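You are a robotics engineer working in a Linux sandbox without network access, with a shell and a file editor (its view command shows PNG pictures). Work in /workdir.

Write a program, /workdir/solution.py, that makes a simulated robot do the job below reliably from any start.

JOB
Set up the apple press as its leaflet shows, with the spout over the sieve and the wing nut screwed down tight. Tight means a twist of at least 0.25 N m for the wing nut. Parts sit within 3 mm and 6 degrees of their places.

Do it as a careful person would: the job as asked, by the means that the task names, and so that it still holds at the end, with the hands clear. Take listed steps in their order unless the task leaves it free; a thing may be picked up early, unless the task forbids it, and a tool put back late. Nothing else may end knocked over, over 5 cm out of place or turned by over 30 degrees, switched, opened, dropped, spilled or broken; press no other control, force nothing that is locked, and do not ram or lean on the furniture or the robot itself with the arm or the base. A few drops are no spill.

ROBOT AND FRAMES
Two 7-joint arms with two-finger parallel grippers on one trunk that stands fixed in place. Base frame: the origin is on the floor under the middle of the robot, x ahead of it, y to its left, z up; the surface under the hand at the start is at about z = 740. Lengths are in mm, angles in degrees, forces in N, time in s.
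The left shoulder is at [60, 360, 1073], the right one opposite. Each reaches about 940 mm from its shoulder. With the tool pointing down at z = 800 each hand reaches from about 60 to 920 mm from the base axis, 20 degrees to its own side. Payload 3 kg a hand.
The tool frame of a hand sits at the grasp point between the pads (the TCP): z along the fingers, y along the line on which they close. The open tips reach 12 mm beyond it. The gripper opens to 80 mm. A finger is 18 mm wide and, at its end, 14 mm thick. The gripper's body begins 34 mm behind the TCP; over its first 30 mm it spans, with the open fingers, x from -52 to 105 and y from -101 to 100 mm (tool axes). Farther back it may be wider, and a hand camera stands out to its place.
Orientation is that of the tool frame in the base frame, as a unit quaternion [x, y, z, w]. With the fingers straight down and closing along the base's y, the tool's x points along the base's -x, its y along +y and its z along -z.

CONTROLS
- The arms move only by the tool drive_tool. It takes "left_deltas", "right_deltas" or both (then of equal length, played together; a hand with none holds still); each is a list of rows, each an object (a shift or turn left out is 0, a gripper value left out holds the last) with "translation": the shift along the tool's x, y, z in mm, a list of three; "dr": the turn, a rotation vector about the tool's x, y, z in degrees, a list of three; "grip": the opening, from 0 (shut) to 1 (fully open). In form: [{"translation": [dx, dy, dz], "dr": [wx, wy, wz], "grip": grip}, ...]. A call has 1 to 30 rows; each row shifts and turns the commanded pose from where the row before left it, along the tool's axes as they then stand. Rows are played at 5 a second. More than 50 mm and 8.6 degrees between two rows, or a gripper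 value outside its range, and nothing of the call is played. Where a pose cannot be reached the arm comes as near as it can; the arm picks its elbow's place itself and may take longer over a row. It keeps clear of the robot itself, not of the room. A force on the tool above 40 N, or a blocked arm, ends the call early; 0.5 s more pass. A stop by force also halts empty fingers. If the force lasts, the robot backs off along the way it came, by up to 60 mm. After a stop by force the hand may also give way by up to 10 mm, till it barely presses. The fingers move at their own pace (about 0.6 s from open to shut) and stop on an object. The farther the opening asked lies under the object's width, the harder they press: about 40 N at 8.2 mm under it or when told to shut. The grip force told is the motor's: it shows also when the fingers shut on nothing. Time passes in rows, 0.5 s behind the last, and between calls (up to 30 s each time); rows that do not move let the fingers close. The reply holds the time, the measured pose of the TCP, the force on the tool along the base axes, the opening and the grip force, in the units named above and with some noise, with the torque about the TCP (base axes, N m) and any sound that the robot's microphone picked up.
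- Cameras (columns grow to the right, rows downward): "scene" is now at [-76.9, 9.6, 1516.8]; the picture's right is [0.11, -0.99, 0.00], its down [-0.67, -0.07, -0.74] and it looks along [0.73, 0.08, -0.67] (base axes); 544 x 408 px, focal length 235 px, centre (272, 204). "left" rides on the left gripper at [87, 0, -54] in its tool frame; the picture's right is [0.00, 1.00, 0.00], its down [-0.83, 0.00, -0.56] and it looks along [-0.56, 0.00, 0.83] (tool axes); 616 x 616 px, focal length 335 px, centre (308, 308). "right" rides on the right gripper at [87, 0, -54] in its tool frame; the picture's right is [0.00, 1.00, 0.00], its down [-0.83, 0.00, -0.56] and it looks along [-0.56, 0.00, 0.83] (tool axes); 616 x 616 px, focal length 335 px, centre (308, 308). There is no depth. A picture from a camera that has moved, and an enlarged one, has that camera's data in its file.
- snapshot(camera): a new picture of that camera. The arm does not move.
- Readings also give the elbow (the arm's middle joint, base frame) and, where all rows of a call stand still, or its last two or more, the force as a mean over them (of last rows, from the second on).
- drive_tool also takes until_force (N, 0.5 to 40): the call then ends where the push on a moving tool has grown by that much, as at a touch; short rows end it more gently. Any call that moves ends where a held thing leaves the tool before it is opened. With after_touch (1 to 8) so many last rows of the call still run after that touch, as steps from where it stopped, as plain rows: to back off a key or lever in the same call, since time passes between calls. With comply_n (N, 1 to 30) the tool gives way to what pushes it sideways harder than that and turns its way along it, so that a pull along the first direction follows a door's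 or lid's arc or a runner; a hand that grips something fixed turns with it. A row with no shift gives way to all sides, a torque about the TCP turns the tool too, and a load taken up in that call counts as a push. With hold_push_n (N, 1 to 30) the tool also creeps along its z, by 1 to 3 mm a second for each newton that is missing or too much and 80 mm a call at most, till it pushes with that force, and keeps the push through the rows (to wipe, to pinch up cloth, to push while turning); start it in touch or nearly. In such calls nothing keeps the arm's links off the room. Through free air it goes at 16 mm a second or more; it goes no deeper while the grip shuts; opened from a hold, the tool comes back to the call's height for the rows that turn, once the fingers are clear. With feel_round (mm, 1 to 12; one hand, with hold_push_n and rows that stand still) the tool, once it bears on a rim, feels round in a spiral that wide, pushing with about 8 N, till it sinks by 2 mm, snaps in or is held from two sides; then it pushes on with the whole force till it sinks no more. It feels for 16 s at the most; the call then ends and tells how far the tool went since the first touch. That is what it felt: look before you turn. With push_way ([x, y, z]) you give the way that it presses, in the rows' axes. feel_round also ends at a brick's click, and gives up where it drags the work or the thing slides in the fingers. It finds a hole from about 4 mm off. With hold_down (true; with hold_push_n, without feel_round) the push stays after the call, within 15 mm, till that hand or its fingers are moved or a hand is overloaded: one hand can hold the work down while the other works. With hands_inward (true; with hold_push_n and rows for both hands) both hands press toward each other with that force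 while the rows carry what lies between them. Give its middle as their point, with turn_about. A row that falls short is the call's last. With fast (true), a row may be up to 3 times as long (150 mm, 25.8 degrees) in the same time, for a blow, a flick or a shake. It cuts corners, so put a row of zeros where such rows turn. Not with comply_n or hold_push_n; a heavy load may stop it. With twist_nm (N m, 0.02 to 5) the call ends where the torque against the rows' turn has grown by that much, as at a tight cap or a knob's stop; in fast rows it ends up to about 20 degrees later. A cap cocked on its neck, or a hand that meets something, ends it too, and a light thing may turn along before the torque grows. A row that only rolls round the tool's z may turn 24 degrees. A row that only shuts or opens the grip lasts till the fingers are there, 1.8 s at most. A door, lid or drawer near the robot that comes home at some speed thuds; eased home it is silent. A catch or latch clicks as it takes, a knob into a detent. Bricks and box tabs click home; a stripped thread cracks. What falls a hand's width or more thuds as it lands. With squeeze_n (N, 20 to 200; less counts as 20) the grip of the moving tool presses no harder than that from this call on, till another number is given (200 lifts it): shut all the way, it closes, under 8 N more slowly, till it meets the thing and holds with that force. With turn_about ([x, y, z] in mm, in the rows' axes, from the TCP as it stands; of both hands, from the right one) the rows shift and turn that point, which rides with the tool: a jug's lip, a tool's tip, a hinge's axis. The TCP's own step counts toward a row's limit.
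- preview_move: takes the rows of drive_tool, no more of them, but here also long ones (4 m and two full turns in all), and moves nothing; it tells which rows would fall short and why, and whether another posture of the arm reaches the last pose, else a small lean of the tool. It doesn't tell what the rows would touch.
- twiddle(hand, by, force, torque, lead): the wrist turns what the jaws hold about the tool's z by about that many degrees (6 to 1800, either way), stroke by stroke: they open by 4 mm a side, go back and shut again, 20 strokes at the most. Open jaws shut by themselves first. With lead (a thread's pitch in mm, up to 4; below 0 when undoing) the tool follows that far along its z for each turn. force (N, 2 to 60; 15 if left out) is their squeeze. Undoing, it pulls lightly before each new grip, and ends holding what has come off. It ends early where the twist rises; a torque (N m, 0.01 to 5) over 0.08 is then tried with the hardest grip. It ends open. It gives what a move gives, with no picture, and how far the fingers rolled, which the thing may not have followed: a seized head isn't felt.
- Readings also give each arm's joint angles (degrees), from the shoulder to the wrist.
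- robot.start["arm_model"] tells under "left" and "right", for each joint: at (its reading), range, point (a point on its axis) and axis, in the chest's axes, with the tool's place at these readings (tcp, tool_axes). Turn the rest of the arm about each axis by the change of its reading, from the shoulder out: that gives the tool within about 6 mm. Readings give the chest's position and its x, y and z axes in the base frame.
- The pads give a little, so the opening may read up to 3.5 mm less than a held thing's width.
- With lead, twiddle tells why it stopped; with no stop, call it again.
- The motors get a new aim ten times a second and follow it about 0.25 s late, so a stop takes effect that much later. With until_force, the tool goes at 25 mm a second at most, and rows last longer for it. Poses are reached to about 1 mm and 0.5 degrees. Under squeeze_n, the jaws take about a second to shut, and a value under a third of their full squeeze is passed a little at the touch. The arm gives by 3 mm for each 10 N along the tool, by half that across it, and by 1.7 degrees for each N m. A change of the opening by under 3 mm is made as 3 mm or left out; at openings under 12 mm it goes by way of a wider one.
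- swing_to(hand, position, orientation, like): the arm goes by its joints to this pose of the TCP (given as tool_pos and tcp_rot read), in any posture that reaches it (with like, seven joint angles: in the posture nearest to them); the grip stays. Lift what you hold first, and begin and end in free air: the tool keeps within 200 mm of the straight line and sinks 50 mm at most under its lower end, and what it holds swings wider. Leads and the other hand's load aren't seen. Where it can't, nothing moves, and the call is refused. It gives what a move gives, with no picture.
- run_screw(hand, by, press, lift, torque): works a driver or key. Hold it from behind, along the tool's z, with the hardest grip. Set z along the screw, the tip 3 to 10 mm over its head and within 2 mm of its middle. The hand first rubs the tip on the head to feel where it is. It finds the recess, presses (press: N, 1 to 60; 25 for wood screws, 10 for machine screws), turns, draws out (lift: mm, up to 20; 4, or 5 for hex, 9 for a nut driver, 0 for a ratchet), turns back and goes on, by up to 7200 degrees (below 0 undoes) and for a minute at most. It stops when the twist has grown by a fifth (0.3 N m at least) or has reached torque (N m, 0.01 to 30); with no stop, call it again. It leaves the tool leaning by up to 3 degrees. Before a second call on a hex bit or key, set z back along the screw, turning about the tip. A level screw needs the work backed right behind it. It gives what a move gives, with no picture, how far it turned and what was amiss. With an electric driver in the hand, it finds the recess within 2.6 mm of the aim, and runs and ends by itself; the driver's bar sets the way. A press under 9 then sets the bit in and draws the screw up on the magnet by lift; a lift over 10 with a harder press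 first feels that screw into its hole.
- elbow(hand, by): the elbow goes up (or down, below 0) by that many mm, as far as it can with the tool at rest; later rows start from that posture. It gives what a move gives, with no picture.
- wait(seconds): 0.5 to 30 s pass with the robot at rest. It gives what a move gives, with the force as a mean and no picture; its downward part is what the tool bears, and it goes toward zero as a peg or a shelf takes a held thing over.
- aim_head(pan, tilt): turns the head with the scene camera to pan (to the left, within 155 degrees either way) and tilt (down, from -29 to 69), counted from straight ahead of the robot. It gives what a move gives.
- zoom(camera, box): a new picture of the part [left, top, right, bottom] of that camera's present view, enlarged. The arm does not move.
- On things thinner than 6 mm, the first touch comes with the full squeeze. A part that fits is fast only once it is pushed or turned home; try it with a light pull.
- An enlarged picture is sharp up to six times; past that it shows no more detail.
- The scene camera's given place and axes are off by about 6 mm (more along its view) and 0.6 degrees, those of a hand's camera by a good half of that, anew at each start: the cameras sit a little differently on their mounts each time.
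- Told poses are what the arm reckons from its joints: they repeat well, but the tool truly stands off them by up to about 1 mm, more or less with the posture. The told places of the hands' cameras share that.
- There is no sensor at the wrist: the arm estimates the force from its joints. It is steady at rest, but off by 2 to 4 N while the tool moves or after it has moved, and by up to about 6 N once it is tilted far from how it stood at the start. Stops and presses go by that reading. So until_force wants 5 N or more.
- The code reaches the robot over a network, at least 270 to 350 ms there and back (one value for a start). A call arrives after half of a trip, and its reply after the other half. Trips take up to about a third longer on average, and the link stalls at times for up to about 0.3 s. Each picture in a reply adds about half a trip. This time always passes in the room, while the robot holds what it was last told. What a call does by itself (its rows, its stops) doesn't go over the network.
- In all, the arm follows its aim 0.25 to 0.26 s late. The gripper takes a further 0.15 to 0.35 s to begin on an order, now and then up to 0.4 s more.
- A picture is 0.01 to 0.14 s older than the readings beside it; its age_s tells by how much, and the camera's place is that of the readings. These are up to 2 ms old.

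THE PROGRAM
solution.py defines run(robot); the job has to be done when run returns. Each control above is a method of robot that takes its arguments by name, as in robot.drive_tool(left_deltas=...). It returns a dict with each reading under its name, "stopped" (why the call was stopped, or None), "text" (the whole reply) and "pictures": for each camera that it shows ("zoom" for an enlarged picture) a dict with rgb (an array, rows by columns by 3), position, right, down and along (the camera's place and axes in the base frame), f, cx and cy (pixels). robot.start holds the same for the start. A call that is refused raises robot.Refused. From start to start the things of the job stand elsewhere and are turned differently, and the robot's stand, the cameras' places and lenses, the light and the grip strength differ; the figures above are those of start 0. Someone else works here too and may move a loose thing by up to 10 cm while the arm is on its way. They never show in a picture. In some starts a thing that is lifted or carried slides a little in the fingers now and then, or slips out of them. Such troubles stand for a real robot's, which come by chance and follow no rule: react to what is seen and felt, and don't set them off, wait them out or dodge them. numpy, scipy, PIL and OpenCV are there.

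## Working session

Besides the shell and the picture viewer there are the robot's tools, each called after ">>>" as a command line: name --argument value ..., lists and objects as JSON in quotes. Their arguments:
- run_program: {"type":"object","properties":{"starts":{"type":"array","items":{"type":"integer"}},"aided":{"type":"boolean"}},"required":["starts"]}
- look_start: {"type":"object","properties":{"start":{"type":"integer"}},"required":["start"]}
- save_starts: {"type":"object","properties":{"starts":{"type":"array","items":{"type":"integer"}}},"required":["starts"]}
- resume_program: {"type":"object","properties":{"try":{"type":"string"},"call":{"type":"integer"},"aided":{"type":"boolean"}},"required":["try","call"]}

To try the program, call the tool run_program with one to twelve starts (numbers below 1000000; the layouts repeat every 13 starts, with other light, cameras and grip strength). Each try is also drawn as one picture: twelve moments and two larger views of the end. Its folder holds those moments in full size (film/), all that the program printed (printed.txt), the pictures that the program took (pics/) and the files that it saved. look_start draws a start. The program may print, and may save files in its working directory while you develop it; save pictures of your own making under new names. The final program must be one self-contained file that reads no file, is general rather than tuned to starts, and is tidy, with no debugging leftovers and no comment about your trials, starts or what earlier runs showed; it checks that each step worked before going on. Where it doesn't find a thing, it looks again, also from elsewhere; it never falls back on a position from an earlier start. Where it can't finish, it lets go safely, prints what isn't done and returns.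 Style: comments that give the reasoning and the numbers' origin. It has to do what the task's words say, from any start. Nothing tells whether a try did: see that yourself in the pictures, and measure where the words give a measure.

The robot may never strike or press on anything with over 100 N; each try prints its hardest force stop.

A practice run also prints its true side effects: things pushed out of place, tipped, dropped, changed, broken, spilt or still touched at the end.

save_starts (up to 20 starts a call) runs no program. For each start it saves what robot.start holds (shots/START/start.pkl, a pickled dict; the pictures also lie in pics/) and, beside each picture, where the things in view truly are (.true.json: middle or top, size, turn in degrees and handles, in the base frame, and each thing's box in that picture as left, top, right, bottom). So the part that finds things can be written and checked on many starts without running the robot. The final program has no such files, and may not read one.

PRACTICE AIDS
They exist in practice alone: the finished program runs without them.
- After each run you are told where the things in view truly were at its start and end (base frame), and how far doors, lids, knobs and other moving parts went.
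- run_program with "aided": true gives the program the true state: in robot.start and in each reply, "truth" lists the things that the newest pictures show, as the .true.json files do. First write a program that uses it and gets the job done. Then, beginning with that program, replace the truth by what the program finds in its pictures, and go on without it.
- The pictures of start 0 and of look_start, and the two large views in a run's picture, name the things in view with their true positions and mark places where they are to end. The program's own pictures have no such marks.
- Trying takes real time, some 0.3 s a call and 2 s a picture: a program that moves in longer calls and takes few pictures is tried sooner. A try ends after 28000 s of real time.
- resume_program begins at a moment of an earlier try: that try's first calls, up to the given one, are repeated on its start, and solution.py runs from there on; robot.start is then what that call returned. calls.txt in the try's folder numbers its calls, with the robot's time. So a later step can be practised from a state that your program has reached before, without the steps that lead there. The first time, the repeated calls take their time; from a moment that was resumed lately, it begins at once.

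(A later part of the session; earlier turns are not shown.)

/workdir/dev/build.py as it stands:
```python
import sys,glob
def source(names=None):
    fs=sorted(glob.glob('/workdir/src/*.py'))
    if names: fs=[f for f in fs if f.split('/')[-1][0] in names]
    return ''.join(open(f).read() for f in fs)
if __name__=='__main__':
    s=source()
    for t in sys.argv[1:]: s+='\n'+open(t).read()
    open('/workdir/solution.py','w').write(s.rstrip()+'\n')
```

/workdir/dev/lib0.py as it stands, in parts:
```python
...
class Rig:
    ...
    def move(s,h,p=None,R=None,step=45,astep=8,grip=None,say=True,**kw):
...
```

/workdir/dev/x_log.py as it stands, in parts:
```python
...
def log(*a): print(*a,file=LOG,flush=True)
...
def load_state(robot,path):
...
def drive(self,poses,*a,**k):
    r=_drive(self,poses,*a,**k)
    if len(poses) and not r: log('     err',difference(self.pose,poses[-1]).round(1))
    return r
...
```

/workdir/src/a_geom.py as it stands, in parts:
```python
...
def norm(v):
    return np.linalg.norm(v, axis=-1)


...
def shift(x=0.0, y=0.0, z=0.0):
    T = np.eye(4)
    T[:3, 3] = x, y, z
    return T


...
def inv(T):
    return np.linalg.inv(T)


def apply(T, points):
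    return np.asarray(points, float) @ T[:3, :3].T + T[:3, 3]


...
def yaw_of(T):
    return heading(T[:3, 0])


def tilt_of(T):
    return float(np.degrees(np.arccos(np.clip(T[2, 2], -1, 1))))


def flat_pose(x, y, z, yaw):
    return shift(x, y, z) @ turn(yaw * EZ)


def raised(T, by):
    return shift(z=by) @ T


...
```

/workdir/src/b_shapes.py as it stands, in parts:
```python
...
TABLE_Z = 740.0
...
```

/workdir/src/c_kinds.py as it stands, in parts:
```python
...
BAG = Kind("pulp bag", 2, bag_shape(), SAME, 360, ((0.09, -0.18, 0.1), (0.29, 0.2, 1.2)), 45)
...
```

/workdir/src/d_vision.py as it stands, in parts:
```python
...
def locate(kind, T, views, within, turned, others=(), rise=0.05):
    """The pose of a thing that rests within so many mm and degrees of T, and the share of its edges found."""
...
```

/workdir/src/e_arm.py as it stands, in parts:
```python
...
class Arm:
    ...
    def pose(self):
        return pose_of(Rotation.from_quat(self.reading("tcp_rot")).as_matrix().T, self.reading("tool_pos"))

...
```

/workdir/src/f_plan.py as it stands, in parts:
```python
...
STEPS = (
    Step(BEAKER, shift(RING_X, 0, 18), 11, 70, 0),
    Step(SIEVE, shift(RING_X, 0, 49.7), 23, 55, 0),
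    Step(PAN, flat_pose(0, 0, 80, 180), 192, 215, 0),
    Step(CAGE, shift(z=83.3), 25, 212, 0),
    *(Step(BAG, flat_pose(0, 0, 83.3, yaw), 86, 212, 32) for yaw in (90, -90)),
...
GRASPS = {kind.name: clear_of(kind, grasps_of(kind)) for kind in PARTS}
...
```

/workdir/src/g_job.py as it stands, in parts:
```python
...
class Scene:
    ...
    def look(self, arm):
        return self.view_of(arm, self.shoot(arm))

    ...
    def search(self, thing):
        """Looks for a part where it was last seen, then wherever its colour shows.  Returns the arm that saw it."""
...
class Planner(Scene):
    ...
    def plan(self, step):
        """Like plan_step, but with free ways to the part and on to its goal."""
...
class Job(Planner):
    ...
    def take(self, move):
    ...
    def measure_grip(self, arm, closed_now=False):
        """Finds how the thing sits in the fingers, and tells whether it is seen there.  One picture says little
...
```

```bash
cd /workdir && python3 - <<'EOF'
import re,glob,numpy as np,collections
D=collections.defaultdict(list)
for f in sorted(glob.glob('runs/02[1-4]_*/log.txt')):
    L=open(f).read().split('\n'); put=False
    for l in L:
        if l.startswith('== put'): put=True
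        if l.startswith('== recover'): put=False
        m=re.search(r'verdict (.*) (True|False) \[(.*)\] (\S+) (\S+)',l)
        if m and put: D[m[1]].append([float(x) for x in m[3].split()]+[float(m[4]),float(m[5])]); put=False
for k,v in D.items():
    v=np.array(v); print(k,len(v),'mean',v[:,:3].mean(0).round(1),'sd',v[:,:3].std(0).round(1),'max',np.sort(np.linalg.norm(v[:,:3],axis=1))[-4:].round(1))
print([tuple(x[:2]+x[3:4]) for x in D['pulp bag']])
print([tuple(x[:2]+x[3:4]) for x in D['half-moon board']])
EOF
python3 dev/lg.py 024_start46 379 379 0; grep -h 'take pulp' runs/02[24]*/log.txt | cut -c1-45 | awk '{printf "%s%s ",$5,$6}'; echo; python3 - <<'EOF'
import sys; sys.path.insert(0,'/workdir/dev')
from common import *
for i,g in enumerate(GRASPS['pulp bag']): print(i,g.pose[:3,3].round(0),round(180-tilt_of(g.pose)),end=' | ')
EOF
```

```text
beaker 6 mean [-0.  -0.  -0.3] sd [0.3 0.2 0.3] max [0.5 0.5 0.7 0.8]
sieve 6 mean [0.  0.1 0. ] sd [0.6 0.5 0.2] max [0.4 0.6 1.2 1.4]
drip pan 6 mean [ 0.1 -0.4 -0.9] sd [0.7 0.4 1. ] max [1.  1.7 1.8 2.6]
cage 6 mean [0.2 0.2 0.3] sd [0.6 0.7 0.4] max [1.  1.1 1.4 1.7]
pulp bag 12 mean [-0.1  0.5  0.6] sd [0.4 0.9 0.2] max [1.  1.  1.  3.5]
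half-moon board 10 mean [ 0.3  0.2 -0.1] sd [0.6 0.6 0.4] max [0.9 1.1 1.6 2.1]
block 23 mean [0.1 0.  0.4] sd [2.  0.7 0.3] max [1.8 3.1 4.9 7. ]
pressure plate 5 mean [-0.   0.  -0.7] sd [0.5 0.5 0.3] max [0.8 1.  1.2 1.5]
wing nut 5 mean [-0.2 -0.4 -0.1] sd [0.6 0.7 0.4] max [0.5 0.9 1.6 1.8]
[(-0.4, 0.2, 0.2), (-0.8, 0.6, -2.0), (0.4, -0.5, -0.3), (0.0, 0.6, 0.5), (-0.1, -0.1, -0.0), (-0.3, -0.1, -0.6), (-0.6, 0.5, -1.0), (0.2, -0.1, -0.0), (0.7, 0.4, -0.1), (-0.1, 0.3, -0.0), (-0.2, 0.7, 0.1), (0.4, 3.4, -0.9)]
[(0.4, -0.3, 0.5), (0.2, -0.2, -0.0), (-0.1, -0.2, -0.2), (1.7, 1.1, -0.5), (1.3, 0.9, -2.3), (-0.4, 0.8, -0.0), (-0.1, 0.3, 0.2), (0.1, 0.2, 0.1), (-0.1, -0.8, 0.1), (0.3, 0.3, -0.0)]
# 024_start46
 verdict pulp bag True [-0.2 0.7 0.6] 0.1 0.1
379 == take pulp bag left g39 cost=0.9 from [625.47 540.92 740. ] yaw 110 to [636.01 52.85 855.32] yaw -91 cpu=245
leftg4 leftg8 leftg19 leftg57 leftg39 leftg39 leftg60 leftg19 leftg19 leftg39 leftg19 leftg52 leftg19 leftg39 
0 [-25.  26.  65.] 40 | 1 [-26.  26.  66.] 30 | 2 [-26.  26.  68.] 15 | 3 [-27.  26.  68.] 0 | 4 [-28.  26.  68.] 15 | 5 [-28.  26.  67.] 25 | 6 [-29.  26.  66.] 35 | 7 [-29.  26.  64.] 45 | 8 [-29.  26.  65.] 40 | 9 [-28.  26.  66.] 30 | 10 [-28.  26.  68.] 15 | 11 [-27.  26.  68.] 0 | 12 [-26.  26.  68.] 15 | 13 [-26.  26.  67.] 25 | 14 [-21.  26.  65.] 40 | 15 [-22.  26.  66.] 30 | 16 [-22.  26.  68.] 15 | 17 [-23.  26.  68.] 0 | 18 [-24.  26.  68.] 15 | 19 [-24.  26.  67.] 25 | 20 [-25.  26.  66.] 35 | 21 [-25.  26.  64.] 45 | 22 [-25.  26.  65.] 40 | 23 [-24.  26.  66.] 30 | 24 [-24.  26.  68.] 15 | 25 [-23.  26.  68.] 0 | 26 [-22.  26.  68.] 15 | 27 [-22.  26.  67.] 25 | 28 [25. 26. 65.] 40 | 29 [24. 26. 66.] 30 | 30 [24. 26. 68.] 15 | 31 [23. 26. 68.] 0 | 32 [22. 26. 68.] 15 | 33 [22. 26. 67.]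 25 | 34 [21. 26. 65.] 40 | 35 [22. 26. 66.] 30 | 36 [22. 26. 68.] 15 | 37 [23. 26. 68.] 0 | 38 [24. 26. 68.] 15 | 39 [24. 26. 67.] 25 | 40 [25. 26. 66.] 35 | 41 [25. 26. 64.] 45 | 42 [29. 26. 65.] 40 | 43 [28. 26. 66.] 30 | 44 [28. 26. 68.] 15 | 45 [27. 26. 68.] 0 | 46 [26. 26. 68.] 15 | 47 [26. 26. 67.] 25 | 48 [25. 26. 65.] 40 | 49 [26. 26. 66.] 30 | 50 [26. 26. 68.] 15 | 51 [27. 26. 68.] 0 | 52 [28. 26. 68.] 15 | 53 [28. 26. 67.] 25 | 54 [29. 26. 66.] 35 | 55 [29. 26. 64.] 45 | 56 [-32.  -6.  66.] 15 | 57 [-32.  -7.  65.] 28 | 58 [-32.  -8.  63.] 42 | 59 [-32.  -6.  66.] 15 | 60 [-32.  -7.  65.] 28 | 61 [-32.  -8.  63.] 42 | 62 [32. -6. 66.] 15 | 63 [32. -7. 65.] 28 | 64 [32. -8. 63.] 42 | 65 [32. -6. 66.] 15 | 66 [32. -7. 65.] 28 | 67 [32. -8. 63.] 42 | 
```

```bash
cd /workdir && cat > /tmp/tail.py <<'EOF'
def run(robot):
    job=load_state(robot,'/workdir/runs/024_start46/state_379.pkl')
    step=STEPS[len(job.built)]; move,final=job.plan(step); arm,thing=move.arm,move.thing
    rng=np.random.default_rng(0)
    for name,drop,more,tips in (('32/9',32,9,0),('28/3.5',28,3.5,0),('28/20',28,20,0),('21/9 shallow',21,9,7)):
        out=[]
        for k in range(5):
            g=move.grasp._replace(pose=shift(z=tips)@move.grasp.pose)
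            job.take(move._replace(source=thing.pose,grasp=g))
            arm.drive([raised(arm.pose,drop-30+rng.uniform(-.5,.5))],rest=1)
            job.measure_grip(arm); P=arm.pose@arm.grip; arm.held=None
            arm.drive([],opening=arm.opening+more,rest=2); arm.drive([raised(arm.pose,60)],opening=60,rest=1)
            thing.pose,share=locate(BAG,flat_pose(*P[:2,3],TABLE_Z,yaw_of(P)),[job.look(arm)],8,12)
            d=inv(P)@thing.pose; m=BAG.shape.middle; out.append(f"{(apply(d,m)-m)[:2].round(1)}{yaw_of(d):.0f}")
        print(name,*out)
EOF
python3 dev/build.py dev/x_log.py /tmp/tail.py
```

```text
(no output)
```

>>> resume_program --try "024_start46" --call 379 --aided true

```text
start 46: the program ran to its end; ended at 1498 s after 240 calls; force stops 0; side effects: none; picture: runs/027_start46/film.png
truly, at the start (base frame, mm): press stand middle [606.0, 54.0, 873.0], turned -91.0 degrees; juice beaker middle [515.0, 220.0, 765.0], turned -60.0 degrees; juice sieve middle [542.0, 338.0, 753.0], turned 28.0 degrees; drip pan middle [695.0, 268.0, 751.0], turned 164.0 degrees; slatted cage middle [757.0, -142.0, 780.0], turned -26.0 degrees; apple pulp bag middle [599.0, 532.0, 776.0], turned 110.0 degrees; half-moon board middle [596.0, -216.0, 756.0], turned 82.0 degrees; apple pulp bag middle [805.0, 498.0, 776.0], turned 78.0 degrees; half-moon board middle [736.0, -295.0, 756.0], turned -1.0 degrees; pressing block middle [823.0, 34.0, 750.0], turned 6.0 degrees; pressing block middle [507.0, -129.0, 750.0], turned 1.0 degrees; pressing block middle [510.0, -230.0, 750.0], turned 69.0 degrees; pressing block middle [612.0, -451.0, 750.0], turned 123.0 degrees; pressure plate middle [488.0, -348.0, 750.0], turned 0.0 degrees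; wing nut middle [460.0, 396.0, 755.0], turned 96.0 degrees
truly, at the end (base frame, mm): press stand middle [606.0, 54.0, 873.0], turned -91.0 degrees; juice beaker middle [533.0, 55.0, 783.0], turned -106.0 degrees; juice sieve middle [533.0, 56.0, 803.0], turned -94.0 degrees; drip pan middle [624.0, 53.0, 831.0], turned -91.0 degrees; slatted cage middle [637.0, 54.0, 863.0], turned 161.0 degrees; apple pulp bag middle [590.0, 536.0, 776.0], turned 111.0 degrees; half-moon board middle [596.0, -216.0, 756.0], turned 82.0 degrees; apple pulp bag middle [608.0, 54.0, 859.0], turned 89.0 degrees; half-moon board middle [736.0, -295.0, 756.0], turned -1.0 degrees; pressing block middle [780.0, 175.0, 750.0], turned 4.0 degrees; pressing block middle [507.0, -129.0, 750.0], turned 1.0 degrees; pressing block middle [510.0, -230.0, 750.0], turned 69.0 degrees; pressing block middle [612.0, -451.0, 750.0], turned 123.0 degrees; pressure plate middle [488.0, -348.0, 750.0], turned 0.0 degrees; wing nut middle [460.0, 396.0, 755.0], turned 96.0 degrees; apple middle [1010.0, 520.0, 773.0], turned -20.0 degrees
32/9 [0.1 0.5]-0 [0.5 0.6]-0 [-0.   0.3]0 [0.2 0.8]-0 [0.2 0.4]-0
28/3.5 [0.  0.6]-0 [-0.2  0.3]-0 [0.1 1. ]-0 [0.3 0.4]-0 [-0.5  0.4]-0
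28/20 [0.2 0.7]-0 [-0.3  0.4]-0 [0.2 0.4]0 [0.4 0.5]-0 [0.3 0.6]-0
21/9 shallow [-0.1  0.6]-0 [0.4 0.3]-0 [-0.2  0.7]-0 [-0.2  0.4]-0 [0.1 0.6]-0
```

```bash
cd /workdir && ls && wc -l src/*.py && cat dev/mk.sh dev/build.py dev/x_log.py dev/x_run.py
```

```text
dev
pics
runs
shots
solution.py
src
start0
   223 src/a_geom.py
   108 src/b_shapes.py
    36 src/c_kinds.py
   426 src/d_vision.py
   199 src/e_arm.py
   270 src/f_plan.py
   697 src/g_job.py
  1959 total
#!/bin/bash
# mk.sh tail [run call]
cd /workdir; cp dev/$1.py /tmp/tail.py
if [ -n "$2" ]; then f=$(ls /workdir/runs/$2*/state_$3.pkl); sed -i "s#^RESUME=None#RESUME='$f'#" /tmp/tail.py; fi
python3 dev/build.py dev/x_log.py /tmp/tail.py && python3 -m pyflakes solution.py 2>/dev/null | grep -v redefinition; python3 -c "import ast;ast.parse(open('solution.py').read())"
import sys,glob
def source(names=None):
    fs=sorted(glob.glob('/workdir/src/*.py'))
    if names: fs=[f for f in fs if f.split('/')[-1][0] in names]
    return ''.join(open(f).read() for f in fs)
if __name__=='__main__':
    s=source()
    for t in sys.argv[1:]: s+='\n'+open(t).read()
    open('/workdir/solution.py','w').write(s.rstrip()+'\n')
import re,pickle,time,os,traceback
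np.set_printoptions(precision=2,suppress=True,linewidth=200)
LOG=open('log.txt','w'); NCALL=[0]; JOB=[None]; TRUTH=[None]; os.makedirs('fits',exist_ok=True)
def log(*a): print(*a,file=LOG,flush=True)
_call=Link.call
def call(self,control,**k):
    r=_call(self,control,**k); NCALL[0]+=1
    side='left' if ('left_deltas' in k or 'left' in (k.get('camera'),k.get('hand'))) else 'right'
    for p in r.get('pictures',{}).values(): p['_n']=NCALL[0]
    if r.get('truth') and control in('snapshot','zoom'): TRUTH[0]=r['truth']; pickle.dump(r['truth'],open(f'fits/{NCALL[0]:04d}_truth.pkl','wb'))
    if control in('snapshot','zoom'): log(f"{NCALL[0]:4d} {control} {side} {k.get('box','')}"); return r
    o={a:b for a,b in k.items() if not a.endswith('deltas')}; R=self.readings
    log(f"{NCALL[0]:4d} t={R['clock']:.0f} {control[:5]} {side[0]} n={len(k.get(side+'_deltas',[]))} {o or ''} p={R[side+'_tool_pos']} F={R[side+'_wrist_force']} M={R[side+'_ft_torque']} o={R[side+'_opening']} g={R[side+'_grasp_force']} q7={R[side+'_joint angles'][6]} q={R[side+'_joint angles'][:3]}",'STOP '+r['stopped'][:70] if r.get('stopped') else '',['sound '+l for l in r['text'].split('\n') if re.search('sound|thud|heard|click|crack',l)] or '')
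    return r
Link.call=call
ALLK={k.name:k for k in (STAND,)+PARTS}
_fit=fit
def fit(shape,T,views,spread,others=(),frame=None,**k):
    X,share=_fit(shape,T,views,spread,others,frame,**k)
    name=[n for n,kk in ALLK.items() if kk.shape is shape]; name=name[0].split()[-1] if name else 'x'
    if len(views)==1:
        F=SAME if frame is None else frame; d=difference(X,T); d=np.r_[d[:3]@F[:3,:3],d[3:]@F[:3,:3]]
        log(f"     fit {name} share={share:.2f} d={d} at={X[:3,3]} yaw={yaw_of(X):.1f} tilt={tilt_of(X):.1f}")
        v=views[0]; im=np.clip(v.rgb-25,0,255).astype(np.uint8).copy()
        P,n,w,dr=outline(shape,X,v,others)
        for p,ww in zip(v.project(P),w): cv2.circle(im,tuple((p*16).astype(int)),12,(0,255,255) if ww>0.41 else (255,0,255),-1,cv2.LINE_AA,4)
        tag=f'fits/{NCALL[0]:04d}_{name}'; tag+='b' if os.path.exists(tag+'.jpg') else ''
        if NCALL[0]>43:
            cv2.imwrite(tag+'.jpg',im[::-1,::-1,::-1])
            pickle.dump(dict(pose=v.pose,f=v.f,centre=v.centre,free=np.packbits(v.free),X=X,T=T,frame=frame,share=share,others=[([n for n,kk in ALLK.items() if kk.shape is sh][0],P) for sh,P in others],pic=getattr(v,'pic',None)),open(tag+'.pkl','wb'))
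    return X,share
def save_state(job):
    st=dict(things=[(t.kind.name,t.pose) for t in job.things],built=[job.things.index(t) for t in job.built],move=job.move and (job.arms.index(job.move.arm),job.things.index(job.move.thing)),top=job.top,clutter=job.clutter,
        arms=[(a.mount,a.offset,a.stand,job.things.index(a.held) if a.held else None,a.grasp and tuple(a.grasp),a.grip) for a in job.arms],
        start=job.link.robot.start if False else START[0],readings={k:v for k,v in job.link.readings.items() if k not in('pictures','truth')},n=NCALL[0])
    pickle.dump(st,open(f'state_{NCALL[0]}.pkl','wb')); log('STATE',NCALL[0])
START=[None]
class Shim:
    def __init__(s,robot,start): s._r=robot; s.start=start
    def __getattr__(s,n): return getattr(s._r,n)
def load_state(robot,path):
    st=pickle.load(open(path,'rb')); START[0]=st['start']; NCALL[0]=st['n']
    job=Job(Shim(robot,st['start'])); job.link.readings.update(st['readings']); job.link.readings.update({k:v for k,v in robot.start.items() if k!='pictures'})
    job.things=[Thing(ALLK[n],T) for n,T in st['things']]; job.built=[job.things[k] for k in st['built']]
    if st['move']: job.move=Move(0,job.arms[st['move'][0]],job.things[st['move'][1]],None,None,None)
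    job.stand=job.things[0]; job.top,job.clutter=st['top'],st['clutter']
    for a,(m,o,s,h,g,gr) in zip(job.arms,st['arms']):
        a.mount,a.offset,a.stand,a.grip=m,o,s,gr; a.held=None if h is None else job.things[h]; a.grasp=g and Grasp(*g)
    return job
def wrap_method(name,before=None):
    f=getattr(Job,name)
    def g(self,*a,**k):
        if START[0] is None:
            START[0]=dict(self.link.robot.start); START[0]['pictures']={c:{**p,'rgb':np.zeros(p['rgb'].shape[:2]+(0,),np.uint8)} for c,p in START[0]['pictures'].items()}
        if before: before(self,*a,**k)
        try: return f(self,*a,**k)
        except Trouble as e:
            if not hasattr(e,'seen'): e.seen=1; log('TROUBLE',name,e)
            raise
    setattr(Job,name,g)
def gidx(m):
    for L in (ALL_GRASPS,PRESSES):
        for i,g in enumerate(L[m.thing.kind.name]):
            if g is m.grasp: return i
def lm(tag): return lambda s,m,*a,**k: log(f"== {tag} {m.thing.kind.name} {m.arm.side} g{gidx(m)} cost={m.cost:.1f} from {m.source[:3,3]} yaw {yaw_of(m.source):.0f} to {m.goal[:3,3]} yaw {yaw_of(m.goal):.0f} cpu={time.process_time():.0f}")
wrap_method('advance',lambda s,*a: save_state(s))
wrap_method('take',lm('take')); wrap_method('drag',lm('drag'))
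wrap_method('put',lambda s,arm,goal,*a: log('== put',goal[:3,3],round(yaw_of(goal),1)))
wrap_method('survey'); wrap_method('search',lambda s,t,*a: log('== search',t.kind.name))
_calibrate=calibrate
def calibrate(*a):
    r=_calibrate(*a); log('calib',difference(r[0],CAMERA),r[1][:3,3],yaw_of(r[1]),r[2]); return r

_drive=Arm.drive
def drive(self,poses,*a,**k):
    r=_drive(self,poses,*a,**k)
    if len(poses) and not r: log('     err',difference(self.pose,poses[-1]).round(1))
    return r
Arm.drive=drive

NPIC={}
_vi=View.__init__
def vi(self,picture,*a,**k):
    _vi(self,picture,*a,**k); self.pic=picture.get('_n'); self.raw=picture['rgb']
View.__init__=vi
wrap_method('screw',lambda s: (save_state(s),log('== screw')))
wrap_method('recover',lambda s: (save_state(s),log('== recover'))); wrap_method('inspect',lambda s: log('== inspect')); wrap_method('lay_down',lambda s,*a: log('== lay_down'))

_inp=Job.in_place
def in_place(arm,pose,step):
    r=_inp(arm,pose,step); miss=inv(arm.stand@step.place)@pose; m=step.kind.shape.middle
    log('!! verdict' if not r else '   verdict',step.kind.name,r,(apply(miss,m)-m).round(1),round(wrap(yaw_of(miss),step.kind.period or 1),1),round(tilt_of(miss),1)); return r
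Job.in_place=staticmethod(in_place)
_ff=find_fallen
def find_fallen(kind,views,spot,known,tilts):
    t=time.process_time(); r=_ff(kind,views,spot,known,tilts)
    log('!! fallen',kind.name,tilts[0],None if r[0] is None else (apply(r[0],kind.shape.middle),round(lean_of(kind,r[0]))),round(r[1],2),f'{time.process_time()-t:.0f}s'); return r
_fa=Scene.find_at
def find_at(self,thing,spot,views):
    pickle.dump(dict(kind=thing.kind.name,last=thing.pose,spot=spot,built=[0]*len(self.built),known=[(t.kind.name,t.pose) for t in self.things if t is not thing and t.pose is not None],truth=TRUTH[0],
        views=[(np.clip(v.raw,0,255),v.pose,v.f,v.centre,np.packbits(v.free)) for v in views]),open(f'find_{NCALL[0]}.pkl','wb'))
    r=_fa(self,thing,spot,views); log('!! find_at',thing.kind.name,r,thing.pose is not None and (thing.middle,round(lean_of(thing.kind,thing.pose)))); return r
Scene.find_at=find_at
RESUME=None
_run=run
def run(robot):
    try:
        if RESUME:
            job=load_state(robot,RESUME); job.assemble(); job.withdraw()
        else: _run(robot)
    except Exception:
        log(traceback.format_exc()); print(traceback.format_exc()[-300:])
    log('== end cpu',round(time.process_time()))
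```

```bash
cd /workdir && cat src/a_geom.py src/b_shapes.py src/c_kinds.py
```

```text
import itertools
from collections import Counter, namedtuple
from contextlib import contextmanager
from functools import cached_property

import cv2
import numpy as np
from scipy import ndimage
from scipy.spatial import cKDTree
from scipy.spatial.transform import Rotation

# ======================================================================================
# Geometry.  Lengths in mm, angles in degrees, poses as 4 x 4 matrices.
# ======================================================================================
EX, EY, EZ = np.eye(3)
SAME = np.eye(4)


def norm(v):
    return np.linalg.norm(v, axis=-1)


def unit(v):
    return v / np.maximum(norm(v), 1e-9)[..., None]


def wrap(angle, period=360.0):
    return (angle + period / 2) % period - period / 2


def pose_of(axes, position=(0.0, 0.0, 0.0)):
    """The pose with these x, y and z axes, which need not be quite square."""
    T = np.eye(4)
    T[:3, :3] = Rotation.from_matrix(np.array(axes, float).T).as_matrix()
    T[:3, 3] = position
    return T


def shift(x=0.0, y=0.0, z=0.0):
    T = np.eye(4)
    T[:3, 3] = x, y, z
    return T


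def turn(rotvec):
    T = np.eye(4)
    T[:3, :3] = cv2.Rodrigues(np.radians(rotvec).astype(float))[0]
    return T


def inv(T):
    return np.linalg.inv(T)


def apply(T, points):
    return np.asarray(points, float) @ T[:3, :3].T + T[:3, 3]


def rotvec_of(T):
    return Rotation.from_matrix(T[..., :3, :3]).as_rotvec(degrees=True)


def heading(v):
    return float(np.degrees(np.arctan2(v[1], v[0])))


def yaw_of(T):
    return heading(T[:3, 0])


def tilt_of(T):
    return float(np.degrees(np.arccos(np.clip(T[2, 2], -1, 1))))


def flat_pose(x, y, z, yaw):
    return shift(x, y, z) @ turn(yaw * EZ)


def raised(T, by):
    return shift(z=by) @ T


def nudged(T, step):
    """T shifted by step[:3] and turned by step[3:] about its own origin, along the outer axes."""
    out = turn(step[3:]) @ T
    out[:3, 3] = T[:3, 3] + step[:3]
    return out


def difference(A, B):
    """The step that nudges B onto A."""
    return np.r_[A[:3, 3] - B[:3, 3], rotvec_of(A @ inv(B))]


def arc(radius, start=0.0, end=360.0, count=24):
    a = np.radians(np.linspace(start, end, count, endpoint=end - start < 360))
    return np.c_[np.cos(a), np.sin(a)] * radius


def rectangle(x0, x1, y0, y1):
    return np.array([[x0, y0], [x1, y0], [x1, y1], [x0, y1]], float)


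def span(half, step):
    """Values from -half to half, with 0 among them."""
    return np.arange(-(half // step), half // step + 1) * step


def grid(*axes):
    return np.stack(np.meshgrid(*axes, indexing="ij"), -1).reshape(-1, len(axes)).astype(float)


class Shape:
    """A rigid thing: convex solids (what hides), points on them (what is in the way), edges (what is seen).

    An edge sample is a point, the edge's direction, the normals of the two faces that meet there, the
    radius by which the edge is rounded, and a flag for a drawn line.  A rod's outline has no faces: both
    normals are zero, and its direction tells on which side of the axis it lies.
    """

    def __init__(self):
        self.solids = []
        self.skin = np.zeros((0, 3))
        self.edges = np.zeros((0, 14))

    @cached_property
    def middle(self):
        return (self.skin.min(0) + self.skin.max(0)) / 2

    @cached_property
    def radius(self):
        return norm(self.skin - self.middle).max()

    def solid(self, outline, z0, z1, T=SAME):
        """A prism over a convex, anticlockwise outline."""
        side = np.roll(outline, -1, 0) - outline
        normals = np.vstack([unit(np.c_[side[:, 1], -side[:, 0], np.zeros(len(side))]), -EZ, EZ])
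        offsets = np.r_[(normals[:-2, :2] * outline).sum(1), -z0, z1]
        rim = np.vstack([np.linspace(p, p + s, int(norm(s) / 5) + 1, endpoint=False) for p, s in zip(outline, side)])
        inner = grid(*[np.arange(low + 4, high - 2, 8) for low, high in zip(outline.min(0), outline.max(0))])
        inner = inner[(inner @ normals[:-2, :2].T < offsets[:-2]).all(1)]
        layers = [(rim, z) for z in np.linspace(z0, z1, int((z1 - z0) / 12) + 2)] + [(inner, z0), (inner, z1)]
        self.skin = np.vstack([self.skin] + [apply(T, np.c_[flat, np.full(len(flat), z)]) for flat, z in layers])
        normals = normals @ T[:3, :3].T
        self.solids.append((normals, offsets + normals @ T[:3, 3]))
        return self

    def tube(self, inner, outer, z0, z1, start=0.0, end=360.0, count=16, T=SAME):
        """A round wall as a ring of convex pieces."""
        angles = np.linspace(start, end, count + 1)
        for a, b in zip(angles, angles[1:]):
            self.solid(np.vstack([arc(outer, a, b, 3), arc(inner, a, b, 2)[::-1]]), z0, z1, T)
        return self

    def edge(self, points, along, face_a, face_b, rounding=0.0, T=SAME, drawn=False):
        vectors = [np.broadcast_to(v, points.shape) @ T[:3, :3].T for v in (along, face_a, face_b)]
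        rows = np.hstack([apply(T, points), *vectors, np.tile([rounding, drawn], (len(points), 1))])
        self.edges = np.vstack([self.edges, rows])
        return self

    def line(self, p, q, face_a, face_b, rounding=0.0, T=SAME, step=3.0, drawn=False):
        p, q = np.array(p, float), np.array(q, float)
        count = max(2, int(norm(q - p) / step))
        points = p + np.outer((np.arange(count) + 1) / (count + 1), q - p)
        return self.edge(points, unit(q - p), face_a, face_b, rounding, T, drawn)

    def circle(self, radius, z, up=1, out=1, rounding=0.0, start=0.0, end=360.0, T=SAME, step=3.0):
        """The rim between a level face (facing up or down) and a round wall (facing out or in).
        The crease at a wall's foot shows as a lower rim would."""
        count = max(8, int(np.radians(end - start) * radius / step))
        radial = np.c_[arc(1.0, start, end, count), np.zeros(count)]
        points = radial * (radius - out * rounding) + (z - up * rounding) * EZ
        return self.edge(points, np.cross(EZ, radial), up * EZ, out * radial, rounding, T)

    def rod(self, radius, z0, z1, step=3.0):
        for ends in ((z0, z1), (z1, z0)):
            self.line(ends[0] * EZ, ends[1] * EZ, np.zeros(3), np.zeros(3), radius, step=step)
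        return self

    def slab(self, outline, z0, z1, rounding=0.0, T=SAME, bottom=True, step=3.0):
        """A convex prism with all its edges."""
        self.solid(outline, z0, z1, T)
        side = np.roll(outline, -1, 0) - outline
        normals = unit(np.c_[side[:, 1], -side[:, 0], np.zeros(len(side))])
        before = np.roll(normals, 1, 0)
        inward = (normals + before) / (1 + (normals * before).sum(1, keepdims=True))
        core = np.c_[outline, np.zeros(len(outline))] - rounding * inward
        low, high = (z0 + rounding) * EZ, (z1 - rounding) * EZ
        for p, q, normal, last in zip(core, np.roll(core, -1, 0), normals, before):
            self.line(p + high, q + high, EZ, normal, rounding, T, step)
            self.line(p + low, p + high, last, normal, rounding, T, step)
            if bottom:
                self.line(p + low, q + low, -EZ, normal, rounding, T, step)
        return self

    @cached_property
    def planes(self):
        """The normals and offsets of all faces, and where each solid's faces begin."""
        normals, offsets = zip(*self.solids)
        return np.vstack(normals).T, np.concatenate(offsets), np.cumsum([0] + [len(o) for o in offsets[:-1]])

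    def hides(self, T, points, eye, slack=0.4):
        """Which of the points are hidden from the eye by this shape, standing at T and shrunk by slack."""
        back = inv(T)
        local, eye = apply(back, points), apply(back, eye)
        sight = unit(eye - local)
        hidden = norm(np.cross(self.middle - eye, sight)) < self.radius if self.solids else np.zeros(len(points), bool)
        if hidden.any():
            normals, offsets, first = self.planes
            start = (local + 2.0 * sight)[hidden]  # 2 mm off the point, so that an edge is not hidden by its own faces
            rate = (eye - start) @ normals
            at = (offsets - slack - start @ normals) / np.where(np.abs(rate) < 1e-9, 1e-9, rate)
            enter = np.maximum.reduceat(np.where(rate < 0, at, 0.0), first, 1)
            leave = np.minimum.reduceat(np.where(rate >= 0, at, 1.0), first, 1)
            hidden[hidden] = (np.maximum(enter, 0.0) < np.minimum(leave, 1.0)).any(1)
        return hidden

    def distance(self, T, points):
        """A lower bound of each point's distance from this shape standing at T; below 0 inside it."""
        normals, offsets, first = self.planes
        return np.maximum.reduceat(apply(inv(T), points) @ normals - offsets, first, 1).min(1)


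# ======================================================================================
# The things.  All sizes were measured in enlarged pictures of the hand cameras.
# Each part's origin is on its bottom, on the line where the spindle will be.
# ======================================================================================
TABLE_Z = 740.0
TIP_Z = 266.0  # the spindle's tip above the table
RING_X = -102.8  # the beaker's ring; the stand's x axis runs from it to the spindle


def stand_shape():
    s = Shape().solid(rectangle(-150, 90, -85, 85), 0, 18).solid(arc(45), 18, 73).solid(arc(57.75), 73.2, 80)
    s.solid(arc(6, count=8), 80, TIP_Z).rod(6, 100, 190, step=5)
    for p, q, normal in (((-134, -83), (74, -83), -EY), ((-134, 83), (74, 83), EY),
                         ((-148, -69), (-148, 69), -EX), ((88, -69), (88, 69), EX)):
        s.line((*p, 16), (*q, 16), EZ, normal, 2, step=6).line((*p, 5.6), (*q, 5.6), -EZ, normal, 2, step=9)
    s.circle(57.75, 80, step=4).circle(57.75, 73.2, up=-1, step=6)
    ring = dict(T=shift(RING_X), step=5)
    s.circle(28.75, 23.2, out=-1, **ring).circle(32, 23.2, **ring)
    return s.circle(32, 18, up=-1, **ring).circle(28.75, 18, up=-1, out=-1, **ring)


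def beaker_shape():
    s = Shape().tube(25.7, 28, 0, 50).solid(arc(26), 0, 3.5).circle(28, 50).circle(25.7, 50, out=-1).circle(28, 3.5, step=5)
    s.rod(28, 4, 46, step=8)
    s.solids = []  # glass hides nothing
    return s


def sieve_shape():
    s = Shape().tube(21, 29, 17.5, 27).solid(arc(23.5), 0, 17.5).rod(23.5, 2, 12)
    return s.circle(29, 25.8).circle(29, 17.5, up=-1).circle(21, 24.7, out=-1).circle(23.5, 0, up=-1, step=5)


def pan_shape():
    """The spout points along x."""
    s = Shape().tube(73.5, 76.7, 0, 20.8, 9, 351, 20).solid(arc(75), 0, 3.2).solid(arc(9, count=12), 0, 22.4)
    wall = dict(start=12, end=348, step=5)
    s.circle(76.9, 20.5, rounding=1.5, **wall).circle(73.4, 20.8, out=-1, **wall)
    s.circle(76.6, 0, up=-1, rounding=1.2, **wall).circle(73.4, 3.1, up=-1, out=-1, **wall)
    s.circle(9.2, 22.5, rounding=1.2).circle(6.2, 22.4, out=-1, step=2).circle(9.2, 3.1, up=-1, step=2).rod(9.2, 5, 21, step=4)
    s.solid(rectangle(74, 98.5, -12, 12), 0, 3.2).line((98, -12, 0.3), (98, 12, 0.3), -EZ, EX, step=1.5)
    for sign in (1, -1):
        s.solid(rectangle(74, 98.5, sign * 10.5 - 1.5, sign * 10.5 + 1.5), 0, 21)
        for y, outward in ((sign * 12, sign * EY), (sign * 9, -sign * EY)):
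            s.line((77, y, 21), (98.5, y, 21), EZ, outward, step=2).line((98.5, y, 3), (98.5, y, 21), EX, outward, step=2)
        s.line((77, sign * 12, 0.6), (98.5, sign * 12, 0.6), -EZ, sign * EY)
    for angle in (45, 135, 225, 315):  # the lugs that centre the cage
        s.solid(rectangle(64, 74, -4, 4), 3, 16, turn(angle * EZ))
    return s


def cage_shape():
    s = Shape()
    for angle in range(0, 360, 18):
        s.slab(rectangle(55, 62, -7.7, 7.7), 0, 80, 1.0, turn(angle * EZ), bottom=False, step=4)
    # The slats' upright edges lie too close together to tell apart; their tops and the hoops remain.
    s.edges = s.edges[np.abs(s.edges[:, 5]) < 0.5]
    for z in (8.5, 19, 60.5, 72):
        radial = np.c_[arc(1.0, count=50), np.zeros(50)]
        s.edge(63.4 * radial + z * EZ, np.cross(EZ, radial), radial, radial)
    return s


def bag_shape():
    """Half a round, bulging along y.  The cloth is lumpy and lies about 1.5 mm inside the size that the
    fingers meet, so the exact place comes from the red zigzag seam on top."""
    s = Shape().tube(13, 52.5, 0, 72, 2, 178, 8)
    s.solids = Shape().tube(15, 49.5, 3, 68, 6, 174, 6).solids
    for z, up in ((69, 1), (2, -1)):
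        s.circle(50.5, z, up=up, start=8, end=172, step=4)
        for sign in (1, -1):
            s.line((sign * 14, 3, z), (sign * 47, 3, z), up * EZ, -EY, step=4)
    seam = np.c_[arc(1.0, 22.5, 157.5, 24) * np.tile([[34], [30]], (12, 1)), np.full(24, 72)]
    for p, q in zip(seam, seam[1:]):
        s.line(p, q, EZ, EZ, step=1.5, drawn=True)
    return s


def board_shape():
    """Half a round, bulging along y, with a batten on top."""
    s = Shape().tube(7.5, 53.8, 0, 14, 1, 179, 8).slab(rectangle(-34, 34, 21.2, 37.3), 10, 32, 1.8, bottom=False)
    s.circle(53.8, 13.7, start=5, end=175).circle(53.8, 0, up=-1, start=5, end=175, step=5)
    s.circle(7.1, 13.7, out=-1, start=20, end=160, step=2)
    for sign in (1, -1):
        s.line((sign * 9, 0.9, 13.7), (sign * 53, 0.9, 13.7), EZ, -EY).line((sign * 9, 1.2, 0), (sign * 53, 1.2, 0), -EZ, -EY)
    return s


def block_shape():
    return Shape().slab(rectangle(-42, 42, -10, 10), 0, 20, 1.35, step=2.5)


def plate_shape():
    s = Shape().solid(arc(38), 0, 5).solid(arc(15, count=16), 0, 18.5).solid(arc(13.5, count=16), 0, 20)
    s.circle(38, 5).circle(36, 7, step=6).circle(38, 0, up=-1).circle(15.8, 18.9, step=2)
    return s.circle(6.6, 20, out=-1, step=1.5)


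def nut_shape():
    """The wings spread along x."""
    s = Shape().solid(arc(15, count=16), 0, 30).circle(14.7, 0, up=-1, step=2).circle(13.8, 29.8, step=2).rod(15, 0, 7)
    wing = np.array([(14, 6.9), (40, 16), (40, 40), (26.2, 40), (14, 29.1)])
    for angle in (0, 180):
        s.slab(wing, -3.6, 3.6, 1.0, turn(angle * EZ) @ turn(90 * EX), step=2.5)
    s.edges = s.edges[(norm(s.edges[:, :2]) > 16.5) | (s.edges[:, 12] != 1.0)]  # the wings' roots are in the hub
    return s


# A kind of thing.  `rest` is its pose when it lies on the table, `period` the turn after which it looks the
# same (0: round).  `colour` bounds its redness, blueness and lightness (logarithms, against the table's green);
# that colour is looked for in the level cut at the height `cut`.
Kind = namedtuple("Kind", "name count shape rest period colour cut")
BROWN = ((0.33, -0.32, -0.7), (0.62, 0.0, 0.6))
RED = ((0.58, -0.02, -0.8), (1.5, 0.3, 0.6))
STAND = Kind("stand", 1, stand_shape(), SAME, 360, BROWN, 15)
PAN = Kind("drip pan", 1, pan_shape(), SAME, 360, RED, 12)
CAGE = Kind("cage", 1, cage_shape(), SAME, 18, ((0.17, -0.35, -0.8), (0.46, 0.0, 0.8)), 45)
BAG = Kind("pulp bag", 2, bag_shape(), SAME, 360, ((0.09, -0.18, 0.1), (0.29, 0.2, 1.2)), 45)
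BOARD = Kind("half-moon board", 2, board_shape(), SAME, 360, BROWN, 10)
BLOCK = Kind("block", 4, block_shape(), SAME, 180, ((0.17, -0.3, -0.1), (0.39, 0.04, 0.9)), 12)
PLATE = Kind("pressure plate", 1, plate_shape(), SAME, 0, ((0.08, 0.1, -1.2), (0.22, 0.27, -0.05)), 5)
NUT = Kind("wing nut", 1, nut_shape(), shift(z=15) @ turn(-90 * EX) @ shift(z=-20), 360, RED, 15)
SIEVE = Kind("sieve", 1, sieve_shape(), SAME, 0, ((0.08, -1.2, -0.3), (0.4, -0.2, 0.9)), 23)
BEAKER = Kind("beaker", 1, beaker_shape(), SAME, 0, ((-0.06, 0.035, 0.08), (0.14, 0.2, 0.8)), 4)
# Large things come first, so that a piece of one isn't taken for a small thing of the same colour.
PARTS = (PAN, CAGE, BAG, BOARD, BLOCK, PLATE, NUT, SIEVE, BEAKER)
TABLE_COLOUR = ((-0.08, -0.05, -0.9), (0.085, 0.075, 0.4))
LEAFLET_COLOUR = ((0.06, -0.05, -0.1), (0.26, 0.2, 1.3))
LEAFLET_SHAPE = Shape().solid(np.array([(-96.5, 0), (96.5, 0), (0, 265)]), -210, 210, turn(90 * EX))  # a tent of card


def lean_of(kind, T):
    """By how much a thing is tilted from the way it rests on the table."""
    return tilt_of(T @ inv(kind.rest))


def righted(kind, T):
    """Of the poses in which a thing looks as at T, the one that is tilted least."""
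    flips = {BLOCK.name: [angle * EX for angle in (90, 180, 270)], CAGE.name: [180 * EX], NUT.name: [180 * EZ]}
    about = shift(*kind.shape.middle)
    alike = [T] + [T @ about @ turn(flip) @ inv(about) for flip in flips.get(kind.name, ())]
    return min(alike, key=lambda pose: lean_of(kind, pose))
```

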